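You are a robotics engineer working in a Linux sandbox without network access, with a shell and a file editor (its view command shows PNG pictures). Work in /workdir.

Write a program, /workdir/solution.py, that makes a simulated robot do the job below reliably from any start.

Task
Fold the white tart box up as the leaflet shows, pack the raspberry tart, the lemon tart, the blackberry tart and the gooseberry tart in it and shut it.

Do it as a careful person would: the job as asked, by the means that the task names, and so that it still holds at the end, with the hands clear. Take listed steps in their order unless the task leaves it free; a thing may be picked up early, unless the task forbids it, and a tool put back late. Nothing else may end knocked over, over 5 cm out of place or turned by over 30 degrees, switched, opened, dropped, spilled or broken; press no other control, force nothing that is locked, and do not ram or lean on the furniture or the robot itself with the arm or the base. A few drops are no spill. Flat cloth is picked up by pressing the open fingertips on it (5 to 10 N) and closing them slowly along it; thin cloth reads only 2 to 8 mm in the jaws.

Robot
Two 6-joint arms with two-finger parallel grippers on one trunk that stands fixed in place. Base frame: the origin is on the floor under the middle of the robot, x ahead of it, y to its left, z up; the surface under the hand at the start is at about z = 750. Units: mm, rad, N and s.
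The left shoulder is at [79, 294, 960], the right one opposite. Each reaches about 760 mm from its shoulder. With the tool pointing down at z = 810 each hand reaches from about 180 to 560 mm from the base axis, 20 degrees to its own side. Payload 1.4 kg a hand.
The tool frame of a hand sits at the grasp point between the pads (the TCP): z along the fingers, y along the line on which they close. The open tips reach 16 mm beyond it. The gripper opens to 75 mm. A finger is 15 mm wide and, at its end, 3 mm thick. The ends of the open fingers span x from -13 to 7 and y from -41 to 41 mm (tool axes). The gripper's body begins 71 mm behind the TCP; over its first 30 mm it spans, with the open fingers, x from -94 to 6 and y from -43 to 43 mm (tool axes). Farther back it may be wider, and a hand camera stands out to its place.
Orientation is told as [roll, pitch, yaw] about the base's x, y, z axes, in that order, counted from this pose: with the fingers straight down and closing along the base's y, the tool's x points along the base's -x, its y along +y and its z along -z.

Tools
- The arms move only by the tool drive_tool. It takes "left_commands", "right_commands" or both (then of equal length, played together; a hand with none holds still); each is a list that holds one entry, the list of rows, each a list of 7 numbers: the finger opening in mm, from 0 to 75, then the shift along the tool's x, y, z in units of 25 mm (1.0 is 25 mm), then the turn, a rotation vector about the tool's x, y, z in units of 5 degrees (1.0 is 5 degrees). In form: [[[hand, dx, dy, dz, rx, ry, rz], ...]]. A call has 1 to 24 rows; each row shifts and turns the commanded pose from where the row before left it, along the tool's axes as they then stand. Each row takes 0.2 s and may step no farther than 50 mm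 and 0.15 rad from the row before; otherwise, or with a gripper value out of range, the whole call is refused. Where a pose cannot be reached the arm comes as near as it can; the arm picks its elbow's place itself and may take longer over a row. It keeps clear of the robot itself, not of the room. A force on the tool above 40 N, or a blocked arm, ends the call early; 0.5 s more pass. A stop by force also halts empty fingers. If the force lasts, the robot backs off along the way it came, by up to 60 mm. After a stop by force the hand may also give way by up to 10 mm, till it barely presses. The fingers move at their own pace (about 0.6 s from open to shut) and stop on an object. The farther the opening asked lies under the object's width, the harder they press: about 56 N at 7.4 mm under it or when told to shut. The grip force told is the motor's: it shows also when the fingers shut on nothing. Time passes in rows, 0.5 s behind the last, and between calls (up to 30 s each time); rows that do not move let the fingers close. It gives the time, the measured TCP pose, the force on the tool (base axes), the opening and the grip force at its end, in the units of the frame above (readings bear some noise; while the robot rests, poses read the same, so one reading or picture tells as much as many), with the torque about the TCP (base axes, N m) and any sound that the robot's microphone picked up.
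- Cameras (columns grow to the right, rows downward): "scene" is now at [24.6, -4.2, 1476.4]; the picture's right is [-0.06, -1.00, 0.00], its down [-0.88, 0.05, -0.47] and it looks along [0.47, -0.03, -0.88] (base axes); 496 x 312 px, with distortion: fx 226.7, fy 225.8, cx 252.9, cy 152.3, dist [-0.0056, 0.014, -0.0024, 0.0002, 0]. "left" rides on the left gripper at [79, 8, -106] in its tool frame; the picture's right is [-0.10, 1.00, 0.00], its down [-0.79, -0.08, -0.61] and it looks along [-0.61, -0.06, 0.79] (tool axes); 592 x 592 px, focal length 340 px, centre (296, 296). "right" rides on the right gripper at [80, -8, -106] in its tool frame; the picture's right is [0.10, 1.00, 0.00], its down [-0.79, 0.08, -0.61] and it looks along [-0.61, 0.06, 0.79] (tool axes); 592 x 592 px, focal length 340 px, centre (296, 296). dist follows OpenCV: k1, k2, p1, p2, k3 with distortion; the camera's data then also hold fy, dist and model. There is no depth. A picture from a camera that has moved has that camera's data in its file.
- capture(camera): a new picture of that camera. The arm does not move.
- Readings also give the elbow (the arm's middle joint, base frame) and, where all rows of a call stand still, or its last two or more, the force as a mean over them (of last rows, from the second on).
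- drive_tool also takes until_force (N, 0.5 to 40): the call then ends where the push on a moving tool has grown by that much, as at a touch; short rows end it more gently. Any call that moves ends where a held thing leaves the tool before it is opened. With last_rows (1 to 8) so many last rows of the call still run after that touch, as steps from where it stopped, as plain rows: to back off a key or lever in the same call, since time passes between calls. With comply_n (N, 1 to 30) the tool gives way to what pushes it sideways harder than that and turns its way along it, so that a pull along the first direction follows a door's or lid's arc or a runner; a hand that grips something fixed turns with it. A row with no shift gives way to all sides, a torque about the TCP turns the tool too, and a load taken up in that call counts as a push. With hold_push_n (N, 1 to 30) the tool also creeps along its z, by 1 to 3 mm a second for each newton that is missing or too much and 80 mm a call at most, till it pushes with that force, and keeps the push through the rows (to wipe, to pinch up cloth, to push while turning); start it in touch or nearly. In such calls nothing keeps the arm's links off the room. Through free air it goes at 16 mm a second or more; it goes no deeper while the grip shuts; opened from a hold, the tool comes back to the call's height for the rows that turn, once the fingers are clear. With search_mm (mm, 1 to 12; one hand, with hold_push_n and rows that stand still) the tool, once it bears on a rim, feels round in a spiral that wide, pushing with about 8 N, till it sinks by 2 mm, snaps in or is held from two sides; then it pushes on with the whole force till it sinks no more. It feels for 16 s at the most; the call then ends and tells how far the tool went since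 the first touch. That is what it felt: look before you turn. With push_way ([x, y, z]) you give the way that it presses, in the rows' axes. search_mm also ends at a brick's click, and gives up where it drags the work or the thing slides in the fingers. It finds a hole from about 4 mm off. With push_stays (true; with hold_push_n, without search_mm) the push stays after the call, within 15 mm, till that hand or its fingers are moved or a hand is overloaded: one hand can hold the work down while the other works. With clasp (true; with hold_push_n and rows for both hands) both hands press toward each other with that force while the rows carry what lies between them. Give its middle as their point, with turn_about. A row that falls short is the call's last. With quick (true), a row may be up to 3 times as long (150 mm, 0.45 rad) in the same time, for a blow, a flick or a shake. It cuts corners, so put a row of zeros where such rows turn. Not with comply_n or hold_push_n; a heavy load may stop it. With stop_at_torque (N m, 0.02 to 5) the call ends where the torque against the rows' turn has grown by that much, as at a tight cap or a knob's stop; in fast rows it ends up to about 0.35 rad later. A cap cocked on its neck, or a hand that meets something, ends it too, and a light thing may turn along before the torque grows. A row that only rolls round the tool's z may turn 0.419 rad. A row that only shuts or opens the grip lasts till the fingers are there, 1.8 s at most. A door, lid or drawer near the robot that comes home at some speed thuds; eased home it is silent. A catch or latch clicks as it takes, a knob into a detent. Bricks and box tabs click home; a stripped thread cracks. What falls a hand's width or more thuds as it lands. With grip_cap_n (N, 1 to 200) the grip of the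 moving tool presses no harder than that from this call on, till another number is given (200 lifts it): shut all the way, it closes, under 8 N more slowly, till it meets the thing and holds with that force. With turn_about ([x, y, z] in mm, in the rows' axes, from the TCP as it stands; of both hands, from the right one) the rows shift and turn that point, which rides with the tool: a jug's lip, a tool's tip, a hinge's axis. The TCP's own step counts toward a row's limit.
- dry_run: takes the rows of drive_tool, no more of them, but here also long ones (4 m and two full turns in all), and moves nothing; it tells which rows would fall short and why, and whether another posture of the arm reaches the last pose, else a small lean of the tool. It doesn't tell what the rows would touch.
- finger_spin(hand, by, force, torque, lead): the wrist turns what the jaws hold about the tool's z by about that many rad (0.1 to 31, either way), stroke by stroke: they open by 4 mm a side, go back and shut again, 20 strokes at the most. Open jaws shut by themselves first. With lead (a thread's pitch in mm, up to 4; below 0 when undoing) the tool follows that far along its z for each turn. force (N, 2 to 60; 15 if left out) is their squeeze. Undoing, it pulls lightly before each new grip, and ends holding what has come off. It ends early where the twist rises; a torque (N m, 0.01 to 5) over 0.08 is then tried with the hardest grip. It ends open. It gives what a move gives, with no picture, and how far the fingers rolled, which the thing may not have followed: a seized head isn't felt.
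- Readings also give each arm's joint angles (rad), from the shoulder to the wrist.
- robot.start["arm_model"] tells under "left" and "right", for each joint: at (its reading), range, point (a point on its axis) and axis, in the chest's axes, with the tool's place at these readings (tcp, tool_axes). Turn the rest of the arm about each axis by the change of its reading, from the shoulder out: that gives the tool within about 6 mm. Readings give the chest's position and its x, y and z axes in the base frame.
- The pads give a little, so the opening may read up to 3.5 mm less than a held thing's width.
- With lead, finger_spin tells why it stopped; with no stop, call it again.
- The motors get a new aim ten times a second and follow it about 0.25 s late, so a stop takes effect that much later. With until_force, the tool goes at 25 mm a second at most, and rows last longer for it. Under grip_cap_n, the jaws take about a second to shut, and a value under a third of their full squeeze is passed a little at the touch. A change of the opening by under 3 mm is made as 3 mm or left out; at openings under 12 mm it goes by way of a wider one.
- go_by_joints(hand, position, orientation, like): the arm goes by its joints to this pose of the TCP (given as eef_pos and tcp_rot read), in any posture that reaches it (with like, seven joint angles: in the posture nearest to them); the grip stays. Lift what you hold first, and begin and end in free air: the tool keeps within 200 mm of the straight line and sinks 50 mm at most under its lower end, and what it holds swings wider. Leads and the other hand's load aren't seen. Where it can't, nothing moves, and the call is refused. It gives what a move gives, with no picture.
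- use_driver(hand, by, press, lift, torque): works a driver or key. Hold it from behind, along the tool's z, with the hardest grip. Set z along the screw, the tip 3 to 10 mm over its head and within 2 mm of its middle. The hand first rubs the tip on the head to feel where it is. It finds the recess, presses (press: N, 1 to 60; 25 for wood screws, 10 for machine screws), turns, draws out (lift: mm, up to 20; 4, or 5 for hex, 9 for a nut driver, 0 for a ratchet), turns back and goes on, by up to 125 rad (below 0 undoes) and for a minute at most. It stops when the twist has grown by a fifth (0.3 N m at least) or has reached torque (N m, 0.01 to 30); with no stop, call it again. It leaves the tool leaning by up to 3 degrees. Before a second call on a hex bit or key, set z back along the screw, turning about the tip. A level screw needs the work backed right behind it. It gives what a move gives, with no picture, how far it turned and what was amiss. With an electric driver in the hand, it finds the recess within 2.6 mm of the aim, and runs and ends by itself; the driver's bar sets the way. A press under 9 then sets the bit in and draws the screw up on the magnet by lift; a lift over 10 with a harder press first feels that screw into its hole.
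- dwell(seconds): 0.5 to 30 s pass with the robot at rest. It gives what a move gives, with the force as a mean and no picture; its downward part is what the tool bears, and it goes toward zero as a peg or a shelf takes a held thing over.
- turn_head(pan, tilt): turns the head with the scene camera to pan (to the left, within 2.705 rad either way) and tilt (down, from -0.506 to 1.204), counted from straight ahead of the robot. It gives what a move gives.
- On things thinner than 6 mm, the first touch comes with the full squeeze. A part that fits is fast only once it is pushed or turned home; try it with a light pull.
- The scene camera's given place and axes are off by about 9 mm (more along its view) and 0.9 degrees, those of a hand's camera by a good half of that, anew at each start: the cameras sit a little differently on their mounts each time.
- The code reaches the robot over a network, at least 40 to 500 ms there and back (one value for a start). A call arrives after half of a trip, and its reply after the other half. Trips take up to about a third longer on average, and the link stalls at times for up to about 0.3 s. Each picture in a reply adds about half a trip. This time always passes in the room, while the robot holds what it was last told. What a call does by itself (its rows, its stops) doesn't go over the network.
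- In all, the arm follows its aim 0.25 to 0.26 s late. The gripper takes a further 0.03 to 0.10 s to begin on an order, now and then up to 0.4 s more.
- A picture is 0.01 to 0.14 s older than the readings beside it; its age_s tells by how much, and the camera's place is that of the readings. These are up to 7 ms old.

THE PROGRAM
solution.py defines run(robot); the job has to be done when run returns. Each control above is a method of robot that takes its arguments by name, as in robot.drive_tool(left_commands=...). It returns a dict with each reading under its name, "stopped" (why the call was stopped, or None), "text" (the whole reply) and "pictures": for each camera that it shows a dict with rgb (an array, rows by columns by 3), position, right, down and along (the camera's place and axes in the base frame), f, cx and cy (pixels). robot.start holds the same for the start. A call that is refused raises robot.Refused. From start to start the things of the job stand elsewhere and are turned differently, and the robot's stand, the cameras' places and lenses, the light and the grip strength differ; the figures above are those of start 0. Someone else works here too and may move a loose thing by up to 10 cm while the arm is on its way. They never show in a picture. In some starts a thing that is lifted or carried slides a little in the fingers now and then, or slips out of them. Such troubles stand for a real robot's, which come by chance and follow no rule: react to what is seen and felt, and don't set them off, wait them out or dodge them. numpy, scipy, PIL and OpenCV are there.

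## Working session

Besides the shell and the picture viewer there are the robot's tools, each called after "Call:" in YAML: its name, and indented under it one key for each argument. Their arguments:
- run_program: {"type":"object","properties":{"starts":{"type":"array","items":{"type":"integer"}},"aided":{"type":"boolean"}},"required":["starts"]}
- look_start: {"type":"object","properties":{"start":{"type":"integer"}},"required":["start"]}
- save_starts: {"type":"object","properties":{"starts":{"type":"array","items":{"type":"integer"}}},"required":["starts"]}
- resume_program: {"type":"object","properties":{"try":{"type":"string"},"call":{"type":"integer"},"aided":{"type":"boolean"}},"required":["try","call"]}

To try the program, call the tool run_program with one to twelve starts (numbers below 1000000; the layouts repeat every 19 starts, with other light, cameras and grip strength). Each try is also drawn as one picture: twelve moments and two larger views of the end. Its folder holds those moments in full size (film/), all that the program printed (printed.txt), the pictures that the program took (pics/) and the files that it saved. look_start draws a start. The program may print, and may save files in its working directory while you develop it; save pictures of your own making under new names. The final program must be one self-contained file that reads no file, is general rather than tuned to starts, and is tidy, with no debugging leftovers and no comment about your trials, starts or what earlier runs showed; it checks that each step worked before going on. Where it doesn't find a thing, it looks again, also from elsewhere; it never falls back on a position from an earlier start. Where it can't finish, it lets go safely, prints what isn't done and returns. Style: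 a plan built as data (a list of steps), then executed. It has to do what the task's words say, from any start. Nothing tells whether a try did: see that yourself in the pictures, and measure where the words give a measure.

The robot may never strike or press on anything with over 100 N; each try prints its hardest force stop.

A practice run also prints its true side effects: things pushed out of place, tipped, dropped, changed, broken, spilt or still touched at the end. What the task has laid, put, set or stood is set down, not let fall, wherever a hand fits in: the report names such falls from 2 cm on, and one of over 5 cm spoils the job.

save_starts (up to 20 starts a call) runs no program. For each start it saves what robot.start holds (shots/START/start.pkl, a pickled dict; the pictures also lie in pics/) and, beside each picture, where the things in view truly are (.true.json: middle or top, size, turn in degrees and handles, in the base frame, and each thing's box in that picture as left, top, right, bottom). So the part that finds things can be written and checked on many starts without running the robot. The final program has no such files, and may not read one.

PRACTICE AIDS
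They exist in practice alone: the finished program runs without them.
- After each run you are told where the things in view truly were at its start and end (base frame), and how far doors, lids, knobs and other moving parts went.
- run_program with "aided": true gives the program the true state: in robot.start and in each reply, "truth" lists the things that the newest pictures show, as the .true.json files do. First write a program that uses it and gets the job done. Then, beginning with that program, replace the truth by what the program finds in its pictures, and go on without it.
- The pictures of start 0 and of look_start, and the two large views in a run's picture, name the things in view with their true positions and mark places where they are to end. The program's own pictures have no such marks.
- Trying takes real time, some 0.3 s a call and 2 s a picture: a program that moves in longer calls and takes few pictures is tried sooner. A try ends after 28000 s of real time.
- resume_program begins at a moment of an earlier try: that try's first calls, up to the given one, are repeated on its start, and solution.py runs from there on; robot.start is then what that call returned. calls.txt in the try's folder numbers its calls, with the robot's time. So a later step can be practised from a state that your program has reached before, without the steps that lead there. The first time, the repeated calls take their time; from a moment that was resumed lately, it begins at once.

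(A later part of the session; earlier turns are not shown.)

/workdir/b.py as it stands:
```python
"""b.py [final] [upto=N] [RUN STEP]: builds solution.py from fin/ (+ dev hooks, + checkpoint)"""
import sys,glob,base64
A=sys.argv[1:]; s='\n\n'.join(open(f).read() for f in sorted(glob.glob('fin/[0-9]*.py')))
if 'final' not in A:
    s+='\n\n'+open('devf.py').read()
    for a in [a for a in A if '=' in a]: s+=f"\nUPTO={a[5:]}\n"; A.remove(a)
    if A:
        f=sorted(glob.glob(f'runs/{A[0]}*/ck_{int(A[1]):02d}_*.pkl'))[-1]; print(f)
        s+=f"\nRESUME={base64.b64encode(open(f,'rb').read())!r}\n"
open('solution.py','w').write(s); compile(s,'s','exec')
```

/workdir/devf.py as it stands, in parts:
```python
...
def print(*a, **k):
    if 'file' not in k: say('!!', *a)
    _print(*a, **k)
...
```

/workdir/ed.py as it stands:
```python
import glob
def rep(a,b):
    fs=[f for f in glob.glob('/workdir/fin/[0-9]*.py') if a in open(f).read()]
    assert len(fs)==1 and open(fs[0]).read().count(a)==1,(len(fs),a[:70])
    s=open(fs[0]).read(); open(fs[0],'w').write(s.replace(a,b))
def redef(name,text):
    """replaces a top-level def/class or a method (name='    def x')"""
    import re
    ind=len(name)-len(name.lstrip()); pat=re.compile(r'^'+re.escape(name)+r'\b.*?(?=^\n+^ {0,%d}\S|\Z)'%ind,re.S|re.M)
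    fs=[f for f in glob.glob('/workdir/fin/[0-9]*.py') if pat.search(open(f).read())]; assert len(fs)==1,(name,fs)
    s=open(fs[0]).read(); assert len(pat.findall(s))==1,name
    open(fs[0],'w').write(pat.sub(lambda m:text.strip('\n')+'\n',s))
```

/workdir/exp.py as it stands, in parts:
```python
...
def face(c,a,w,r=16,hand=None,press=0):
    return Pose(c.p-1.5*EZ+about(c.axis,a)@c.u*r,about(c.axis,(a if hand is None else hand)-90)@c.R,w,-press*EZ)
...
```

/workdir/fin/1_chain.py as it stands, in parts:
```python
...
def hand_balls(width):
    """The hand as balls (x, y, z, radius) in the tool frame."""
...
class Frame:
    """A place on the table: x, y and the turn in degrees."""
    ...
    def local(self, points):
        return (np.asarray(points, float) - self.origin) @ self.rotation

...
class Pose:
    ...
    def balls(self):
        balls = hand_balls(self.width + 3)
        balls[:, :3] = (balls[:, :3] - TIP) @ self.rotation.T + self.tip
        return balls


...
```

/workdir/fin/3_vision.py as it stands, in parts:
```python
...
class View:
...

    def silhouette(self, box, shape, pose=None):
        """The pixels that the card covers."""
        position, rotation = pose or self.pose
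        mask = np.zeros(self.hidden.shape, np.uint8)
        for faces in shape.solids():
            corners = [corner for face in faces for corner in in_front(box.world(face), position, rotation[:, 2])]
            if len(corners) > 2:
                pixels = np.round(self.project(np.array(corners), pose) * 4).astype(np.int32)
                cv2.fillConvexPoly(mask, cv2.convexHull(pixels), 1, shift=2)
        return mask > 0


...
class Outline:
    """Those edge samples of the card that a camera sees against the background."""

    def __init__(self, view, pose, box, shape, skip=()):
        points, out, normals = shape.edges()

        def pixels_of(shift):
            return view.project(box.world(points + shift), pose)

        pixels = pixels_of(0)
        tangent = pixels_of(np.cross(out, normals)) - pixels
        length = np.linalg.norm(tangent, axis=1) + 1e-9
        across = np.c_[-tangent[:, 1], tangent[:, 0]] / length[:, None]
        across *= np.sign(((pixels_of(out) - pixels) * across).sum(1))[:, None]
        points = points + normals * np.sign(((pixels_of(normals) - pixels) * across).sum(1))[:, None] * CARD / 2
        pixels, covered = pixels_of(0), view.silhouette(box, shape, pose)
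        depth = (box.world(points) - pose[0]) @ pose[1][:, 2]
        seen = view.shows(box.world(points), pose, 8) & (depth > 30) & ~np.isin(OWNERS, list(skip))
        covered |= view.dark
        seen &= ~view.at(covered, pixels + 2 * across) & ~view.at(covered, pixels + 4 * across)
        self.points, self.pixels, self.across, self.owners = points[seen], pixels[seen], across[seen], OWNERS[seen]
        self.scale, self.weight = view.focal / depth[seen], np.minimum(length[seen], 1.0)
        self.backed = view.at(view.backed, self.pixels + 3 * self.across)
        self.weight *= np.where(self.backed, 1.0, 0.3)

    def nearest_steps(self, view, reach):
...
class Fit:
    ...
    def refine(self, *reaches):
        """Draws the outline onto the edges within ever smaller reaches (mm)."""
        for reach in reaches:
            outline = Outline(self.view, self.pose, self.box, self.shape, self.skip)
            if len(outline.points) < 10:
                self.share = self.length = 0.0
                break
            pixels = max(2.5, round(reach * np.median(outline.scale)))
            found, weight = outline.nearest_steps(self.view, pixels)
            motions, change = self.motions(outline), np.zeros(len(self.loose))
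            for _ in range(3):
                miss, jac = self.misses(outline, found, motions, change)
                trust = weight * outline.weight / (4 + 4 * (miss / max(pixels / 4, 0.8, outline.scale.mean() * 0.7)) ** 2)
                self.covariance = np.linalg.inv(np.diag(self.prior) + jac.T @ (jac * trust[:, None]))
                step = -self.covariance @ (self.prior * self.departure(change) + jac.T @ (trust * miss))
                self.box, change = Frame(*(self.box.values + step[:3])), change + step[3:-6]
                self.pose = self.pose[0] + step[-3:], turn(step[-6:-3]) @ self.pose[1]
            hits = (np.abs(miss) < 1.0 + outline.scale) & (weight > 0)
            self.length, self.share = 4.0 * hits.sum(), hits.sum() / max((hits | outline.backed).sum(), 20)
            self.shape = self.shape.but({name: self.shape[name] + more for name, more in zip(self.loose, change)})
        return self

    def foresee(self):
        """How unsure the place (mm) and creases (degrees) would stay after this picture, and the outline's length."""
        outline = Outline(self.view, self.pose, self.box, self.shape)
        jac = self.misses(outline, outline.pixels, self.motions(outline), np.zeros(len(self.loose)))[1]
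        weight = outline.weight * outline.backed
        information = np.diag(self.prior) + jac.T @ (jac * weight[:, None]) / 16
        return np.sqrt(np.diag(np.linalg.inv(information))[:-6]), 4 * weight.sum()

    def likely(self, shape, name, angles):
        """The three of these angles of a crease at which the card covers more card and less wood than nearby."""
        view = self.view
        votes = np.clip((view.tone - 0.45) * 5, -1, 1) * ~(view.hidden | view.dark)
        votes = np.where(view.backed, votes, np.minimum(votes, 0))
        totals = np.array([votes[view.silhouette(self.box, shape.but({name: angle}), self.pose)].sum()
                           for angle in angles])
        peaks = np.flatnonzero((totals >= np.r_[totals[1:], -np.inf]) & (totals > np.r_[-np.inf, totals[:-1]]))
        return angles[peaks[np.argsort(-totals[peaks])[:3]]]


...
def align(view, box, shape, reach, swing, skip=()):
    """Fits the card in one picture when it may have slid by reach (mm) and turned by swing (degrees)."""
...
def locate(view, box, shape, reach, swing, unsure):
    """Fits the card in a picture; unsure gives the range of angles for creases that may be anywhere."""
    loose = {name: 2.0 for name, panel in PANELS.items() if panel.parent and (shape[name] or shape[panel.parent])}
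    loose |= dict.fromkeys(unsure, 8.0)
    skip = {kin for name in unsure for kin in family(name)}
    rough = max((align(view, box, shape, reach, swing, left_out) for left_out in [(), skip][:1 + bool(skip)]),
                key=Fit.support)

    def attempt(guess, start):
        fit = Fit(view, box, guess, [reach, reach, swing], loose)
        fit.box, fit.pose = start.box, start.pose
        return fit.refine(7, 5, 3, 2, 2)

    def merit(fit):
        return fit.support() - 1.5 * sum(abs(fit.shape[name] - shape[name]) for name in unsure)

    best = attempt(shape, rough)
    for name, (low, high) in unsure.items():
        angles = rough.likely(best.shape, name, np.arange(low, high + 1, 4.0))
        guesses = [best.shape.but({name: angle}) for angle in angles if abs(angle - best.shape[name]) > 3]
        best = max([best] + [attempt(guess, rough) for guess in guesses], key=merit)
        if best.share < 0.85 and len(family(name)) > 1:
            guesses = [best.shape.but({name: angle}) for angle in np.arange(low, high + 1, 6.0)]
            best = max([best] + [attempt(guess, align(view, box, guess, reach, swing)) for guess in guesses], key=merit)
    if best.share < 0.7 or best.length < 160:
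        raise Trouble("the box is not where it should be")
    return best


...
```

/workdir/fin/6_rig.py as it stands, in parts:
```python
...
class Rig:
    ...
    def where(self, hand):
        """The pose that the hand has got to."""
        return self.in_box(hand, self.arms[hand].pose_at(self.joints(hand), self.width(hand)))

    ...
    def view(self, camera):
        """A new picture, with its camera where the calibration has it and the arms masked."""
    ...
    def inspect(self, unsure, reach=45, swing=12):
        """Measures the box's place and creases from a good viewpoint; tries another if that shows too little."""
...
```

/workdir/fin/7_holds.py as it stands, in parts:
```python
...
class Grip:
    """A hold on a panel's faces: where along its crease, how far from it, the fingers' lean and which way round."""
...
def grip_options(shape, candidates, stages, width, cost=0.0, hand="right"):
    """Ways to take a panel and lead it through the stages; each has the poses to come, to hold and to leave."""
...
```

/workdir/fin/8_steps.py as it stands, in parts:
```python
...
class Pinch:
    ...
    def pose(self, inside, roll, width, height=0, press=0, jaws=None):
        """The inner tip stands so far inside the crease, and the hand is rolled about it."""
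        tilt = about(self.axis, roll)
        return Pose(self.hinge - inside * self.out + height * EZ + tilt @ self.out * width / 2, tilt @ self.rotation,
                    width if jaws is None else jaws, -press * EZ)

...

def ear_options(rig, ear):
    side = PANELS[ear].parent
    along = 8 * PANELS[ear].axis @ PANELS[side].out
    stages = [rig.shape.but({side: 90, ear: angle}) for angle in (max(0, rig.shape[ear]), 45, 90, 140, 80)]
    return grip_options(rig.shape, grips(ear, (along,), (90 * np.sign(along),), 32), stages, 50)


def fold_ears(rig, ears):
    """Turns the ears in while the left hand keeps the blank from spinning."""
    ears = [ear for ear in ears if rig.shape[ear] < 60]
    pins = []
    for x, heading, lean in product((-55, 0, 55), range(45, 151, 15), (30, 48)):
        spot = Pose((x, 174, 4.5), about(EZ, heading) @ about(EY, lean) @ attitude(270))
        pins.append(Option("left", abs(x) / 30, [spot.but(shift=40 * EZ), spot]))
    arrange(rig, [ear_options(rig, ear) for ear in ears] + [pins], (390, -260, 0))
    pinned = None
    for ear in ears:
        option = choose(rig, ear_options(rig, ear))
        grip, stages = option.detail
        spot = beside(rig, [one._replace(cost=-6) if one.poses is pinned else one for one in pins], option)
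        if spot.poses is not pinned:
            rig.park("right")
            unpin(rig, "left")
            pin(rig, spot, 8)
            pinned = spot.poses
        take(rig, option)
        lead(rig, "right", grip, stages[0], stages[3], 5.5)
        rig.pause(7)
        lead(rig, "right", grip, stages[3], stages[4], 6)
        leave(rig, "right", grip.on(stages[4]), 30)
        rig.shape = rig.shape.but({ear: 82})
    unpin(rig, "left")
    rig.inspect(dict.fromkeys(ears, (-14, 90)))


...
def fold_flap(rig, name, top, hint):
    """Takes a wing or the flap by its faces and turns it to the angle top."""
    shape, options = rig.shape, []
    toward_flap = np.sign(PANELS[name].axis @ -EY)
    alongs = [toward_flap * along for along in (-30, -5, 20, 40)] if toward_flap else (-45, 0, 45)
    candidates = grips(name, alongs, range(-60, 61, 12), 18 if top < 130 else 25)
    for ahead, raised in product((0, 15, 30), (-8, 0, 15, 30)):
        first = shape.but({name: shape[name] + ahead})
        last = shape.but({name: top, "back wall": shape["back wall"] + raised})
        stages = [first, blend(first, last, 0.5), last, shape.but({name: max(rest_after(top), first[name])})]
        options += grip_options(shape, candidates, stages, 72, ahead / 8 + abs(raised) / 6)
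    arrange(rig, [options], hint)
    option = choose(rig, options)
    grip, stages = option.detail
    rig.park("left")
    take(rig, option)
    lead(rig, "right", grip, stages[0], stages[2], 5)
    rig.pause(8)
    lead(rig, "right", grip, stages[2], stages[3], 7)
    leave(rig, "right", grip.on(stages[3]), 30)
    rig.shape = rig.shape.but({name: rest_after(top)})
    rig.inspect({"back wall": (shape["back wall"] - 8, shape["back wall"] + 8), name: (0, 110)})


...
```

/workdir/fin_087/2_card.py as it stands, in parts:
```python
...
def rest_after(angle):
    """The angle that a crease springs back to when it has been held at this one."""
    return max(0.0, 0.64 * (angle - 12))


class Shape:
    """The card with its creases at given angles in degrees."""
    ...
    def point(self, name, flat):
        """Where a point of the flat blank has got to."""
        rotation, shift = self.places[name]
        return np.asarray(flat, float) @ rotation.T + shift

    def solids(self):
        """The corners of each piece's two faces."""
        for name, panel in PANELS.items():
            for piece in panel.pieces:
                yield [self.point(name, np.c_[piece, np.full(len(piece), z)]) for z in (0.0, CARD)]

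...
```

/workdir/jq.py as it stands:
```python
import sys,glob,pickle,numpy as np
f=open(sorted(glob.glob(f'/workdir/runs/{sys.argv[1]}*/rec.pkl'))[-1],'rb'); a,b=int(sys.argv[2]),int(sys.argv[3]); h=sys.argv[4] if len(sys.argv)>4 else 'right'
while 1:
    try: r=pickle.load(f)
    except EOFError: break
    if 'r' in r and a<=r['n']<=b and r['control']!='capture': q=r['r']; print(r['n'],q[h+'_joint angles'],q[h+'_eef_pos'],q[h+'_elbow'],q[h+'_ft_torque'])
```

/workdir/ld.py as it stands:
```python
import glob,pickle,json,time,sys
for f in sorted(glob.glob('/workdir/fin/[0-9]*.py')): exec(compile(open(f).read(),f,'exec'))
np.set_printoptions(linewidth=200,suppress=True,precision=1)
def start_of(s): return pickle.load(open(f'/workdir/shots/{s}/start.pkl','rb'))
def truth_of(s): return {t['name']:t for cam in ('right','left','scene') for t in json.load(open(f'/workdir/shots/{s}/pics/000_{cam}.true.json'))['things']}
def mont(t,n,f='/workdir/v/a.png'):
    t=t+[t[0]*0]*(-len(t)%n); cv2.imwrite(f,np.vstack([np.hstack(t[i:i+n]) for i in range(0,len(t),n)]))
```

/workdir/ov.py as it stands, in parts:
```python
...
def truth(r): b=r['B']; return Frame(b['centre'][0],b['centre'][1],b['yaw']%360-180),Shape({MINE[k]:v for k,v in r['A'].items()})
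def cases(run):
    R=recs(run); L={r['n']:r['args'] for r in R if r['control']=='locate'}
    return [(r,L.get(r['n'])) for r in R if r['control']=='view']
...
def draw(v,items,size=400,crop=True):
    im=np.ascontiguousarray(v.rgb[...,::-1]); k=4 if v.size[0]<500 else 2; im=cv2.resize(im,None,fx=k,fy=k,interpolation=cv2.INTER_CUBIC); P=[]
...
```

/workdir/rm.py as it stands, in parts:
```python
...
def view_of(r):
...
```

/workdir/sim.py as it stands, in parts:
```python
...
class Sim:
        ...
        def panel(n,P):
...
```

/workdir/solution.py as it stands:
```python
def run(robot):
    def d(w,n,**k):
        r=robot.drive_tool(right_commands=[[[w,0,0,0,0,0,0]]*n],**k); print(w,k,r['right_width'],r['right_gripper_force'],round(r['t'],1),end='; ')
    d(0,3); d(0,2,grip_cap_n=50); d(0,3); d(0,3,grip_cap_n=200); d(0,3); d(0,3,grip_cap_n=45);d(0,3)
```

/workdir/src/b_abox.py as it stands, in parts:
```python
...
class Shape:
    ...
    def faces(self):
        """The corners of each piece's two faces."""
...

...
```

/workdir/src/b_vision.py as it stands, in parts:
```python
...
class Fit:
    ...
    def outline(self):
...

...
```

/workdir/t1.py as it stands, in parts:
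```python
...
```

```bash
cd /workdir && python3 - <<'E'
from ed import *
redef('def ear_options','''
def ear_options(rig, ear):
    """Holds on an ear from above. Where the fingers widen toward the crease, they keep farther from it."""
    side, up = PANELS[ear].parent, PANELS[ear].axis @ PANELS[PANELS[ear].parent].out
    top = 140 if "front" in ear else 149
    stages = [rig.shape.but({side: 90, ear: angle}) for angle in (max(0, rig.shape[ear]), 45, 90, top, rest_after(top))]
    return grip_options(rig.shape, [Grip(ear, 8 * up, 33, 90 * up, up), Grip(ear, 8 * up, 39, 80 * up, -up)], stages, 50)
''')
rep('''        rig.shape = rig.shape.but({ear: 82})
''','''        rig.shape = rig.shape.but({ear: stages[4][ear]})
''')
rep("rig.inspect(dict.fromkeys(ears, (-14, 90)))","rig.inspect(dict.fromkeys(ears, (-14, 94)))")
rep('''        balls = hand_balls(self.width + 3)
''','''        """The hand, and the wrist whichever way it is bent."""
        balls = np.r_[hand_balls(self.width + 3), [(-44, 0, -168, 58)]]
''')
rep('''    loose = {name: 2.0 for name, panel in PANELS.items() if panel.parent and (shape[name] or shape[panel.parent])}
''','''    if 4 < shape["back wall"] < 75:
        unsure = {"back wall": (shape["back wall"] - 15, shape["back wall"] + 12)} | unsure
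    loose = {name: 2.5 for name, panel in PANELS.items() if panel.parent and (shape[name] or shape[panel.parent])}
''')
rep('''rig.inspect({"back wall": (shape["back wall"] - 8, shape["back wall"] + 8), name: (0, 110)})''','''rig.inspect({name: (0, 110)})''')
E
time python3 ev.py 091 | tail -20; python3 b.py 087 4
```

```text
091_start14 295 right 25 [10.  2. -0.] {} share 0.95 len 660
091_start14 315 right fail 25 []
091_start14 334 right fail 40 []
091_start14 336 right fail 25 []
091_start14 366 scene fail 140 ['far wing']
091_start14 376 scene 140 [ 21. -16.   1.] {'FWg': (98, 78)} share 0.71 len 1344
091_start14 386 scene fail 140 ['far wing']
091_start14 397 scene fail 140 ['far wing']
22 cases 2 bad 6 failed; median angle err 3.0 place rms [6.8 5.9 0.6] 0.8s each
runs/087_start14/ck_04_160.pkl
real	0m17.878s
user	0m17.868s
sys	0m0.071s
```

```bash
cd /workdir && python3 ov.py 091 315,334,336,366,376,386 420; python3 t1.py 091 366,386 | cut -c1-150
```

```text
315 Trouble('the box is not where it should be')
334 Trouble('the box is not where it should be')
336 Trouble('the box is not where it should be')
366 Trouble('the box is not where it should be')
386 Trouble('the box is not where it should be')
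366 (140, 35, {'far wing': (0, 102)}) guess err [ 14. -36.  -7.]
 align 0 [ -8. -20.  -2.] 0.53 980 -330 [array([100.,   0.,  36.])]
 align 1 [ -8. -20.  -2.] 0.59 980 -48 [array([100.,   0.,  32.])]
 at 0 [ -8. -20.  -2.] 0.53 980 -330
 at 10 [ -8. -20.  -2.] 0.53 980 -330
 at 20 [ -8. -20.  -2.] 0.53 980 -330
 at 30 [ -8. -20.  -2.] 0.53 980 -336
 at 40 [ -7. -20.  -2.] 0.53 976 -328
 at 50 [ -8. -20.  -2.] 0.53 980 -324
386 (140, 35, {'far wing': (0, 102)}) guess err [ 24. -50. -10.]
 align 0 [ 19. -11.  -8.] 0.53 824 -289 [array([76.,  0.])]
 align 1 [ 17. -12.  -1.] 0.62 908 80 [array([100.,   0.])]
 at 0 [ 19. -11.  -8.] 0.52 844 -347
 at 10 [ 17. -11.  -1.] 0.55 900 -222
 at 20 [ 16. -14.  -3.] 0.50 804 -431
 at 30 [ 17. -11.  -1.] 0.57 892 -134
 at 40 [ 17. -11.  -1.] 0.56 924 -150
 at 50 [ 16. -11.  -1.] 0.56 936 -156
```

View /workdir/v/a.png

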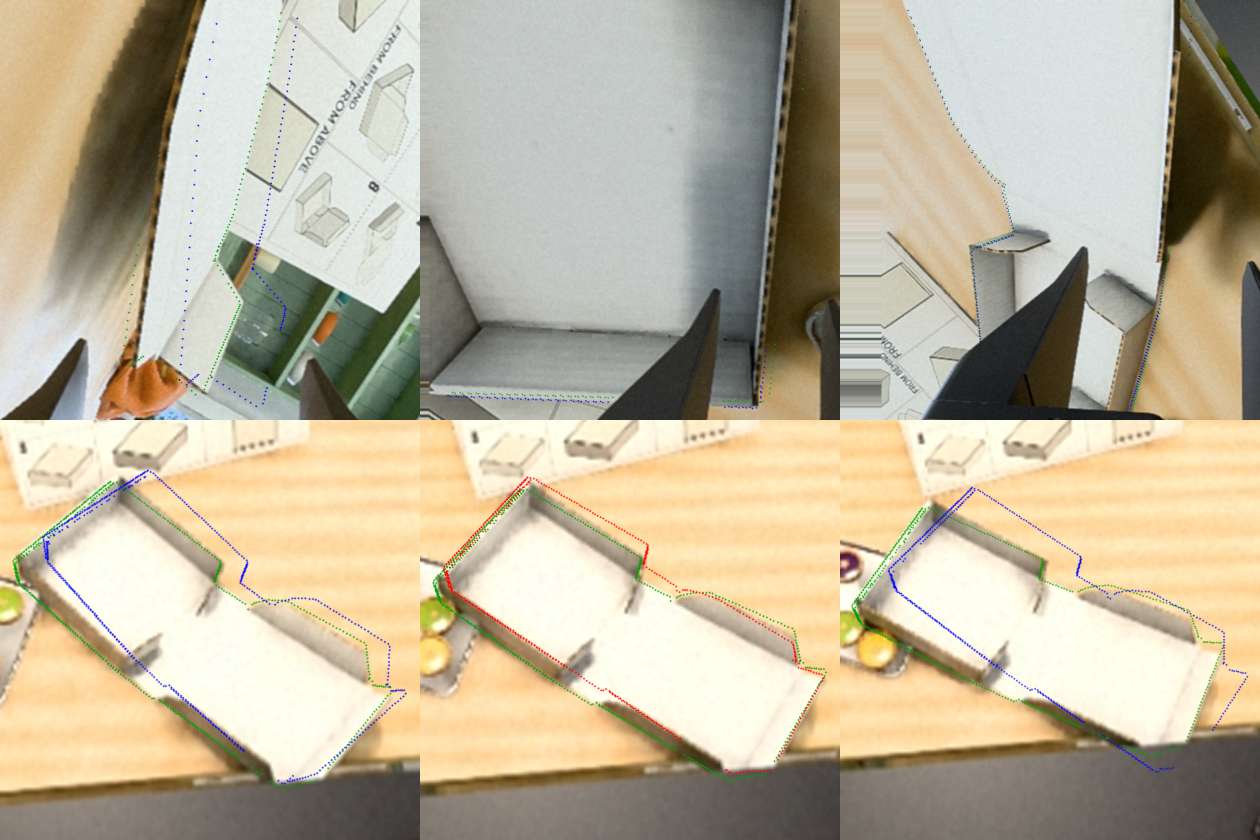

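```bash
cd /workdir && cat > t3.py <<'E'
exec(open('/workdir/ov.py').read().split("if sys.argv[0]")[0])
T=[]
for a in sys.argv[1:]:
  run,ns=a.split(':')
  for r,args in cases(run):
    if str(r['n']) in ns.split(','):
        v=view_of(r); tb,ts=truth(r); m=v.silhouette(tb,ts); ys,xs=np.nonzero(m); c=((xs.min()+xs.max())/2,(ys.min()+ys.max())/2); s=int(max(np.ptp(xs),np.ptp(ys))+30); s=min(s,592)
        t=cv2.applyColorMap(np.clip((v.tone+0.5)/1.5*255,0,255).astype(np.uint8),cv2.COLORMAP_TURBO)
        for im in (np.ascontiguousarray(v.rgb[...,::-1]),t): T.append(cv2.resize(cv2.getRectSubPix(im,(s,s),c),(320,320),interpolation=cv2.INTER_CUBIC))
mont(T,4)
E
python3 t3.py 091:366,336,324,345 090:308,311
```

```text
(no output)
```

View /workdir/v/a.png

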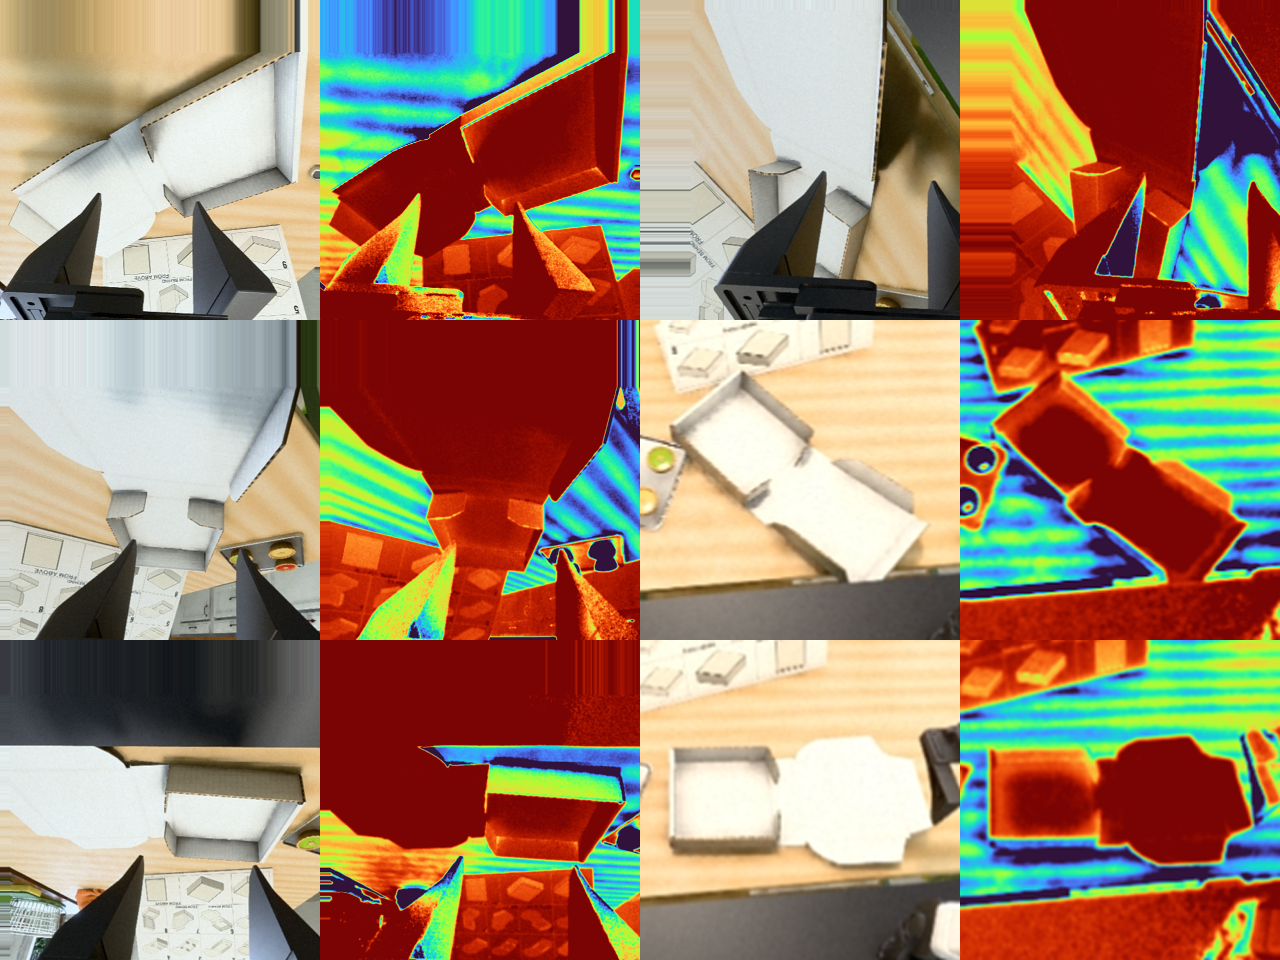

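```bash
cd /workdir && cp -r fin fin_091 && python3 - <<'E'
from ed import *
rep('''    def solids(self):
        """The corners of each piece's two faces."""
        for name, panel in PANELS.items():
            for piece in panel.pieces:
''','''    def shaded(self, eye):
        """The panels that turn a steep outer face to this point. In the table's light such a face may look like wood."""
        return [name for name, (rotation, shift) in self.places.items()
                if (eye - shift) @ rotation[:, 2] < 0 and rotation[2, 2] > -0.5 and name != "inner wall"]

    def solids(self, names):
        """The corners of the two faces of each piece of these panels."""
        for name in names:
            for piece in PANELS[name].pieces:
''')
rep('''    def silhouette(self, box, shape, pose=None):
        """The pixels that the card covers."""''','''    def bright_part(self, box, shape, pose=None):
        """The pixels that are sure to look like card."""
        shaded = shape.shaded(box.local((pose or self.pose)[0]))
        return self.silhouette(box, shape, pose) & ~self.silhouette(box, shape, pose, shaded)

    def silhouette(self, box, shape, pose=None, names=PANELS):
        """The pixels that the card covers."""''')
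rep("for faces in shape.solids():","for faces in shape.solids(names):")
rep('''    """Those edge samples of the card that a camera sees against the background."""''','''    """Those edge samples of the card that a camera sees against the background or against a shaded face."""''')
rep('''        pixels, covered = pixels_of(0), view.silhouette(box, shape, pose)
''','''        pixels, shaded = pixels_of(0), shape.shaded(box.local(pose[0]))
        covered, shade = view.silhouette(box, shape, pose), view.silhouette(box, shape, pose, shaded)

        def all_in(mask, *offsets):
            return np.all([view.at(mask, pixels + offset * across) for offset in offsets], 0)

''')
rep('''        covered |= view.dark
        seen &= ~view.at(covered, pixels + 2 * across) & ~view.at(covered, pixels + 4 * across)
        self.points, self.pixels, self.across, self.owners = points[seen], pixels[seen], across[seen], OWNERS[seen]
        self.scale, self.weight = view.focal / depth[seen], np.minimum(length[seen], 1.0)
        self.backed = view.at(view.backed, self.pixels + 3 * self.across)
        self.weight *= np.where(self.backed, 1.0, 0.3)
''','''        rim = np.isin(OWNERS, shaded) & all_in(covered & ~shade, 2, 4) & all_in(shade, -2)
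        seen &= rim | all_in(~covered & ~view.dark, 2, 4)
        backed, doubtful = (rim | all_in(view.backed, 3))[seen], all_in(shade, -2)[seen]
        across[rim] *= -1
        self.points, self.pixels, self.across, self.owners = points[seen], pixels[seen], across[seen], OWNERS[seen]
        self.scale, self.sure = view.focal / depth[seen], backed & ~doubtful
        self.weight = np.minimum(length[seen], 1.0) * np.where(backed, 1.0, 0.3) * np.where(doubtful, 0.6, 1.0)
''')
rep("max((hits | outline.backed).sum(), 20)","max((hits | outline.sure).sum(), 20)")
rep("weight = outline.weight * outline.backed","weight = outline.weight * (outline.weight > 0.3)")
rep("votes[view.silhouette(self.box, shape.but({name: angle}), self.pose)].sum()","votes[view.bright_part(self.box, shape.but({name: angle}), self.pose)].sum()")
E
(python3 ev.py 086 087 088 > /tmp/e1 &  python3 ev.py 089 090 091 > /tmp/e2; wait); cat /tmp/e1 /tmp/e2 | grep -v "'WT'"
```

```text
086_start14 155 right 20 [ 2. -3. -0.] {'FS': (99, 89), 'NS': (17, 15)} share 0.90 len 400
087_start14 57 scene 140 [-1. -1. -1.] {'FS': (61, 13), 'NS': (0, 0)} share 0.99 len 1068
087_start14 59 left 20 [ 4. -1. -1.] {'FS': (79, 13), 'NS': (-1, 0)} share 0.80 len 388
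087_start14 85 scene 140 [-1. -1. -1.] {'FS': (54, 20), 'NS': (2, 0)} share 1.00 len 1028
087_start14 253 left 15 [  1. -19.   1.] {} share 0.79 len 452
089_start14 320 right 45 [ 7. -7. -0.] {'BW': (7, 5)} share 0.95 len 940
089_start14 322 right 25 [ 8. -6. -0.] {} share 0.91 len 316
089_start14 334 right 45 [ 6. -8. -0.] {'BW': (8, 5)} share 0.97 len 932
090_start14 280 right fail 25 []
091_start14 295 right 25 [10.  2. -0.] {} share 0.97 len 692
091_start14 315 right fail 25 []
091_start14 334 right fail 40 []
091_start14 368 right 25 [-6. -8. -2.] {} share 0.89 len 696
091_start14 386 scene 140 [ 6. -6. -1.] {'FWg': (70, 80)} share 0.89 len 1224
091_start14 397 scene 140 [ 7. -5. -2.] {'FWg': (72, 83)} share 0.85 len 1116
39 cases 7 bad 3 failed; median angle err 2.0 place rms [5.2 5.2 0.8] 0.4s eachTraceback (most recent call last):
  File "/workdir/ev.py", line 5, in <module>
    for r,args in cases(run):
                  ~~~~~^^^^^
  File "<string>", line 6, in cases
  File "<string>", line 9, in recs
IndexError: list index out of range
```

```bash
cd /workdir && cat > t4.py <<'E'
exec(open('/workdir/ov.py').read().split("if sys.argv[0]")[0])
T=[]
for a in sys.argv[1:]:
  run,ns=a.split(':')
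  for r,args in cases(run):
    if str(r['n']) in ns.split(','):
        view=view_of(r); box=Frame(*r['box']); shape=Shape(r['angles']); reach,swing,unsure=args; tb,ts=truth(r)
        f=align(view,box,shape,reach,swing); print(r['n'],(box.values-tb.values).round(),(f.box.values-tb.values).round(),f.share,f.length)
        T.append(draw(view,[(tb,ts,view.pose,(0,160,0)),(f.box,f.shape,f.pose,(0,0,255))],450,False))
mont(T,3)
E
python3 t4.py 090:280 091:280,334
```

```text
280 [ 3. -7. -0.] [ 5. -6. -1.] 0.7647058823529411 104.0
280 [ 3. -7. -0.] [ 3. -5. -1.] 0.7368421052631579 168.0
334 [ 3.  0. -1.] [ 6. -4. -1.] 1.0 128.0
```

View /workdir/v/a.png

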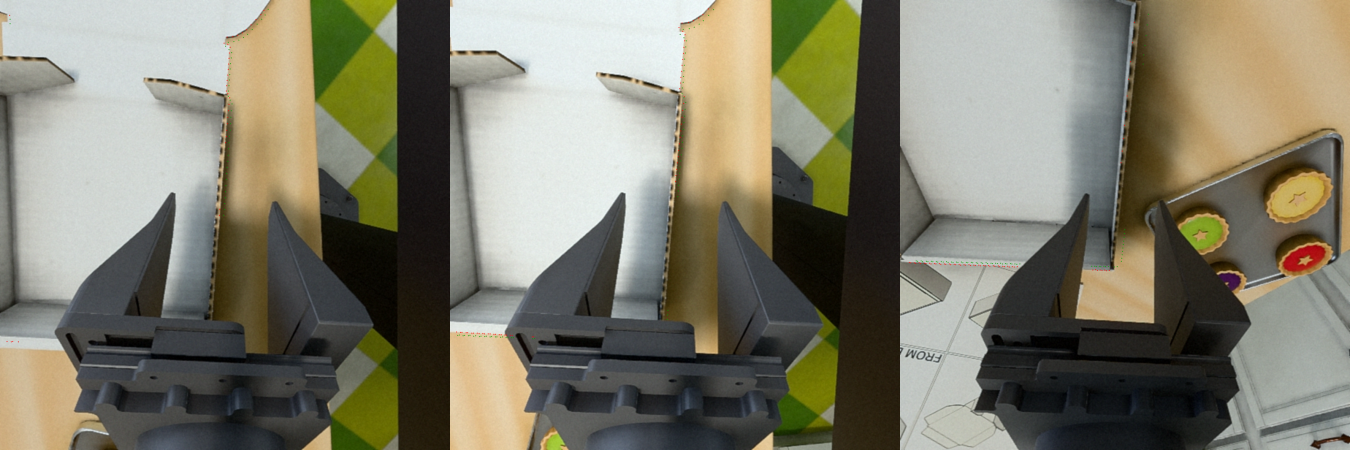

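```bash
cd /workdir && python3 b.py 087 4
```

```text
runs/087_start14/ck_04_160.pkl
```

Call:
resume_program:
  try: "087_start14"
  call: 160
  aided: true

```text
start 14: the program ran to its end; ended at 526 s after 53 calls; force stops 0; side effects: none; picture: runs/092_start14/film.png
truly, at the start (base frame, mm): white tart box middle [350.0, -206.0, 751.0], turned 161.0 degrees; raspberry tart middle [378.0, 179.0, 763.0], turned -114.0 degrees; white tart box inside top [349.0, -208.0, 753.0], turned 161.0 degrees; lemon tart middle [343.0, 100.0, 763.0], turned -114.0 degrees; blackberry tart middle [456.0, 145.0, 763.0], turned -114.0 degrees; gooseberry tart middle [422.0, 66.0, 763.0], turned -114.0 degrees; small baking sheet middle [400.0, 123.0, 755.0], turned -114.0 degrees; white tart box right front ear middle [284.0, -59.0, 751.0], turned to -0.0 degrees (shut 90.0, open 0.0); white tart box right side middle [245.0, -170.0, 751.0], turned to 0.0 degrees (shut 90.0, open 0.0); white tart box front wall middle [388.0, -96.0, 751.0], turned to -0.0 degrees (shut 90.0, open 0.0); white tart box wall top middle [397.0, -70.0, 751.0], turned to -0.0 degrees (shut 90.0, open 0.0); white tart box inner wall middle [406.0, -44.0, 751.0], turned to 0.0 degrees (shut 90.0, open 0.0); white tart box right back ear middle [207.0, -279.0, 751.0], turned to 0.0 degrees (shut 90.0, open 0.0); white tart box left front ear middle [493.0, -131.0, 751.0], turned to -0.0 degrees (shut 90.0, open 0.0); white tart box left side middle [455.0, -242.0, 751.0], turned to 0.0 degrees (shut 90.0, open 0.0); white tart box back wall middle [312.0, -316.0, 751.0], turned to -0.0 degrees (shut 90.0, open 0.0)
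truly, at the end (base frame, mm): white tart box middle [387.0, -258.0, 752.0], turned -172.0 degrees; raspberry tart middle [378.0, 179.0, 763.0], turned -114.0 degrees; white tart box inside top [388.0, -260.0, 753.0], turned -172.0 degrees; lemon tart middle [343.0, 100.0, 763.0], turned -114.0 degrees; blackberry tart middle [456.0, 145.0, 763.0], turned -114.0 degrees; gooseberry tart middle [422.0, 66.0, 763.0], turned -114.0 degrees; white tart box right back ear middle [309.0, -385.0, 776.0], turned to -14.3 degrees (shut 90.0, open 0.0); white tart box right side middle [301.0, -270.0, 776.0], turned to 87.6 degrees (shut 90.0, open 0.0); white tart box right lid wing middle [317.0, -500.0, 752.0], turned to 0.7 degrees (shut 90.0, open 0.0); white tart box back wall middle [403.0, -374.0, 752.0], turned to -0.1 degrees (shut 90.0, open 0.0); white tart box lid middle [417.0, -484.0, 751.0], turned to 0.1 degrees (shut 90.0, open 0.0); white tart box right front ear middle [278.0, -155.0, 776.0], turned to -14.0 degrees (shut 90.0, open 0.0); white tart box left back ear middle [496.0, -360.0, 776.0], turned to -14.1 degrees (shut 90.0, open 0.0); white tart box left side middle [474.0, -247.0, 776.0], turned to 87.9 degrees (shut 90.0, open 0.0); white tart box lid flap middle [431.0, -589.0, 752.0], turned to 0.0 degrees (shut 90.0, open 0.0); white tart box front wall middle [372.0, -143.0, 752.0], turned to 0.0 degrees (shut 90.0, open 0.0)
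truly, parts that move: white tart box right front ear turns from 90 (shut) to 0 (open) degrees: -0 at the start, -29.8 to 0.1 on the way, -14 at the end; white tart box right side turns from 90 (shut) to 0 (open) degrees: 0 at the start, 0 to 148.7 on the way, 87.6 at the end; white tart box front wall turns from 90 (shut) to 0 (open) degrees: -0 at the start, -0 to 1.3 on the way, 0 at the end; white tart box wall top turns from 90 (shut) to 0 (open) degrees: -0 at the start, -0 to -0 on the way, -0 at the end; white tart box inner wall turns from 90 (shut) to 0 (open) degrees: 0 at the start, 0 to 0 on the way, 0 at the end; white tart box right back ear turns from 90 (shut) to 0 (open) degrees: 0 at the start, -30.4 to 1.2 on the way, -14.3 at the end; white tart box left front ear turns from 90 (shut) to 0 (open) degrees: -0 at the start, -29.7 to -0 on the way, -13.8 at the end; white tart box left side turns from 90 (shut) to 0 (open) degrees: 0 at the start, 0 to 148.7 on the way, 87.9 at the end
turn the four ears in: the left arm is in the robot's own way
turn the four ears in: the left arm is in the robot's own way
turn the four ears in: the left arm is in the robot's own way
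turn the four ears in: the left arm is in the robot's own way
Not done: turn the four ears in; raise the front wall; lock the inner wall; raise the back wall; fold the flap in; start the near wing; fold the near wing in; start the far wing; fold the far wing in; pack the raspberry tart; pack the lemon tart; pack the blackberry tart; pack the gooseberry tart; shut the lid
```

```bash
cd /workdir; ./N 092 160 180 | cut -c1-250; grep '^!#' runs/092*/log.txt | head -3 | cut -c1-400; python3 jq.py 092 168 172 left
```

```text
== 4 turn the four ears in #160 t401 B[399,-214,-28] FBe-14 FFe-14 FS88 NBe-14 NFe-14 NS88
* best_place [402,-218,-28]->[390,-260,8] hint(390, -260, 0) worth[17,17,20,20,20] space82
* choose right comfort49 cost0 far side al0 lean0 f1
#161 r g[85,0,83] e[-1,2,2] w55 G0 F[-5,-3,-1]
= #162 hand r25 share0.75 len476 moved[4,0,1] err[6,-4,1] cam[0,0,-4]
#163 r g[85,0,28] e[-2,0,1] w55 G0 F[-1,0,3]
#164 r g[86,0,28] e[-1,1,1] w2 G53 F[2,2,0] B[401,-215,-27] FS90
#165 r g[76,6,28] e[0,3,0] w2 G53 F[-1,-2,0] B[389,-256,7] FS92
#166 r g[87,0,28] e[0,2,0] w2 G53 F[-5,-1,1] B[388,-256,7] FS90
#167 r g[87,0,83] e[0,2,-2] w40 G0 F[1,0,-2] B[387,-257,7] FS88
= #168 hand r40 share0.79 len480 moved[0,1,0] err[3,-2,1] cam[0,0,-3]
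* choose right comfort23 cost3 far front ear al8 lean80 f-1.0
* beside left comfort-6 cost2 z[37,-64,-67] x[-87,-50,0] at[-55,174,4] gap29
#169 r g[-177,-118,180] e[-1,2,1] w74 G0 F[3,-2,1]
#170 l g[-55,174,44] e[-1,5,-6] w0 G41 F[0,0,3]
!#171 left hand out of reach, approached as far as the arm can: row 2 (row 2: the arm would meet the robot's body; short by 11.0 mm and 0.0 rad)
#171 l g[-55,176,32] e[0,0,0] w0 G42 F[0,1,3]
!! turn the four ears in: the left arm is in the robot's own way
#172 l g[-55,176,32] e[0,-1,1] w60 G0 F[0,0,2]
#173 l g[-71,205,87] e[2,-4,4] w60 G0 F[0,1,-4]
#175 l g[-67,674,180] e[-1,-1,-1] w74 G0 F[0,-1,-3]
= #176 scene r140 share0.98 len1192 moved[-8,0,-1] err[-6,-2,0] cam[0,0,0] NFe=-12/-14 FFe=-13/-14 NBe=-16/-14 FBe=-16/-14
#177 r g[-52,0,182] e[0,2,1] w74 G0 F[-4,-1,-1]
= #178 hand r20 share0.99 len1112 moved[8,0,0] err[2,-2,1] cam[0,0,0] NFe=-13/-14 FFe=-15/-14 NBe=-14/-14 FBe=-14/-14
* best_place [389,-259,8]->[389,-259,8] hint(390, -260, 0) worth[17,17,20,20,20] space82
* choose right comfort23 cost3 far front ear al8 lean80 f-1.0
* beside left comfort-4 cost2 z[64,-37,-67] x[-50,-87,0] at[-55,174,4] gap49
#179 r g[-176,-119,180] e[-1,3,1] w74 G0 F[3,-1,1]
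!#171  left hand out of reach, approached as far as the arm can: row 2 (row 2: the arm would meet the robot's body; short by 11.0 mm and 0.0 rad)
!#182  left hand out of reach, approached as far as the arm can: row 1 (row 1: the arm would meet the robot's body; short by 13.0 mm and 0.0 rad)
!#193  left hand out of reach, approached as far as the arm can: row 2 (row 2: the arm would meet the robot's body; short by 11.0 mm and 0.0 rad)
169 [-0.436, -0.115, 0.0, 2.077, 1.22, 1.55, -0.431] [225.3, 393.6, 945.6] [51.1, 296.1, 1221.9] [-0.04, 0.0, 0.0]
170 [0.89, 0.538, 0.0, 2.351, -0.532, 1.541, 1.539] [300.9, -74.8, 794.8] [157.9, 179.0, 1187.0] [0.08, 0.01, -0.03]
171 [0.892, 0.579, 0.0, 2.353, -0.595, 1.541, 1.555] [302.2, -77.7, 787.7] [163.1, 172.1, 1180.9] [0.09, 0.05, -0.03]
172 [0.892, 0.579, 0.0, 2.353, -0.597, 1.541, 1.56] [302.2, -78.2, 788.2] [163.1, 172.1, 1180.9] [0.07, 0.04, -0.04]
```

```bash
cd /workdir && cat dry.py; cat smoke.py; cat rm.py | head -30
```

```text
"""dry.py RUN STEP [upto]: plays the plan from a checkpoint on an ideal robot with ideal sight (planner check)"""
import sys,os,glob,pickle,base64,time,numpy as np,types
from scipy.spatial.transform import Rotation as R
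run,step=sys.argv[1],int(sys.argv[2]); ck=sorted(glob.glob(f'/workdir/runs/{run}*/ck_{step:02d}_*.pkl'))[-1]
src='\n\n'.join(open(f).read() for f in sorted(glob.glob('/workdir/fin/[0-9]*.py')))+'\n\n'+open('/workdir/devf.py').read()
d=f'/tmp/dry{os.getpid()}'; os.makedirs(d); os.chdir(d); open('s.py','w').write(src)
G={'__name__':'sol'}; exec(compile(src,d+'/s.py','exec'),G); G['RESUME']=base64.b64encode(open(ck,'rb').read()); G['UPTO']=int(sys.argv[3]) if len(sys.argv)>3 else 99
G['checkpoint']=lambda *a:None; G['dump']=lambda o:None; G['tstate']=lambda:''; G['_print']=lambda *a,**k:print(*a,**k) if 'file' in k else None
S={}; Rig=G['_Rig']
def call(rig,control,**k):
    S['rig']=rig; r=rig.reply=dict(rig.reply); r['text']=''; r['stopped']=None; G['DEV']['n']+=1; r['t']+=0.8+k.get('seconds',0)
    rig.clicks=2
    for h in G['HANDS']:
        for row in k.get(h+'_commands',[[]])[0]:
            assert np.linalg.norm(row[1:4])*25<=50 and np.linalg.norm(row[4:])*np.radians(5)<=.15,row
            r['t']+=.2; r[h+'_width']=max(row[0],52 if rig.arms[h].cap==4 else 2.5 if rig.arms[h].cap>30 else 65); r[h+'_gripper_force']=53
_go=G['_go']
def go(rig,h,*a,**k):
    _go(rig,h,*a,**k); arm=rig.arms[h]; r=rig.reply; q=np.array(r[h+'_joint angles']); q[G['Chain'].JOINTS]=arm.q
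    p,m=arm.chain.forward(arm.q)[:2]; r[h+'_joint angles']=q; r[h+'_eef_pos']=p; r[h+'_tcp_rot']=R.from_matrix(m@G['DOWN']).as_euler('xyz')
    o=rig.arms[G['OTHER'][h]]; b=arm.balls(arm.q,arm.goal.width); g=G['gap_between'](b,o.balls(o.q,o.goal.width)); room=np.degrees(arm.chain.room(arm.q)); bg=G['body_gap'](b[:-7]); rg=rig.room.gap(b)
    if g<25 or room<1.5 or bg<28 or (rg<5 and G['DEV']['step'] not in range(13,17)): G['say'](f"! tight {h} arms{g:.0f} joints{room:.1f} body{bg:.0f} things{rg:.0f} at{G['I'](rig.goal(h).tip)}")
G['_go']=go; Rig.call=call
Rig.sight=lambda *a,**k:None
def survey(rig,*a,**k): rig.park(*G['HANDS'])
Rig.survey=survey
G['find_tarts']=lambda rig,v:rig.tarts.update() or [rig.tarts.pop(n,None) for n in rig.packed]
G['spot_tart']=lambda rig,h,n,near,reach:near
t=time.time(); G['run'](types.SimpleNamespace(start={})); 
print(''.join(l[:int(os.environ.get('W',150))].rstrip()+'\n' for l in open('log.txt') if not l.startswith(' #')),'cpu',round(time.time()-t)); os.system(f'rm -r {d}')
"""smoke.py START: runs solution.py on a still robot that only has the start pictures (typo check)"""
import sys,os,pickle,runpy,numpy as np
from scipy.spatial.transform import Rotation as R
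os.makedirs('/tmp/sm',exist_ok=True); os.chdir('/tmp/sm'); os.system('rm -f log.txt rec.pkl ck_*')
G=runpy.run_path('/workdir/solution.py')
st=pickle.load(open(f'/workdir/shots/{sys.argv[1]}/start.pkl','rb'))
class Robot:
    class Refused(Exception): pass
    def __init__(s):
        s.start=st; s.r=dict(st); s.r['text']=''; s.r['stopped']=None
        s.ch={h:G['Chain'](st,h) for h in G['HANDS']}
    def drive_tool(s,**k):
        r=s.r=dict(s.r)
        for h in G['HANDS']:
            for row in k.get(h+'_commands',[[]])[0]:
                p,m=G['read_pose'](r,h); p=p+m@np.array(row[1:4])*25; m=m@G['turn'](np.radians(5)*np.array(row[4:]))
                q=np.array(r[h+'_joint angles']); q[G['Chain'].JOINTS]=s.ch[h].inverse(p,m,q[G['Chain'].JOINTS])
                r[h+'_joint angles']=q; r[h+'_eef_pos']=p; r[h+'_tcp_rot']=R.from_matrix(m@G['DOWN']).as_euler('xyz'); r[h+'_width']=row[0]
        return r
    def __getattr__(s,n): return lambda **k: s.r
G['run'](Robot()); print(open('log.txt').read()[-3000:])
"""rm.py RUN.. : last scene view + room map of the newest checkpoint"""
exec(open('/workdir/ld.py').read())
import io,zlib,builtins
builtins.DEVG={'_CLS':{k:v for k,v in globals().items() if isinstance(v,type)}}
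class U(pickle.Unpickler):
    def persistent_load(s,p): return None
def ck(run,step='*'): return U(io.BytesIO(zlib.decompress(open(sorted(glob.glob(f'/workdir/runs/{run}*/ck_{step}_*.pkl'))[-1],'rb').read()))).load()[0]
def recs(run):
    f=open(sorted(glob.glob(f'/workdir/runs/{run}*/rec.pkl'))[-1],'rb'); o=[]
    while True:
        try: o.append(pickle.load(f))
        except EOFError: return o
def view_of(r):
    v=View(dict(f=r['focal'],cx=r['centre'][0],cy=r['centre'][1],rgb=cv2.imdecode(r['png'],1),position=r['pose'][0],right=r['pose'][1][:,0],down=r['pose'][1][:,1],along=r['pose'][1][:,2]))
    n=v.hidden.size; v.hidden=np.unpackbits(r['hidden'])[:n].reshape(v.hidden.shape)>0; b=np.unpackbits(r['backed'])[:n].reshape(v.hidden.shape)>0
    v.back=lambda f:None; v.backed=b; v.grade(None,r['usual']); return v
def room_pic(room,box=None,shape=None):
    m=np.zeros(room.bare.shape+(3,),np.uint8); m[room.depth>0]=(60,110,160); m[room.bare]=(90,160,220)
    for chart,top in room.obstacles: m[chart==0]=(0,0,255) if top>800 else (0,200,0)
    if box is not None: m[room.cells(box.world(shape.edges()[0]))]=255
    return cv2.resize(m[60:230,20:280][::-1,::-1],(496,312),interpolation=cv2.INTER_NEAREST)
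if __name__=='__main__' and len(sys.argv)>1 and sys.argv[0].endswith('rm.py'):
    T=[]
    for run in sys.argv[1:]:
        rig=ck(run); r=[r for r in recs(run) if r.get('camera')=='scene'][-1]
        T+=[cv2.imdecode(r['png'],1)[...,::-1],room_pic(rig.room,rig.box,rig.shape)]
    mont(T,2)
```

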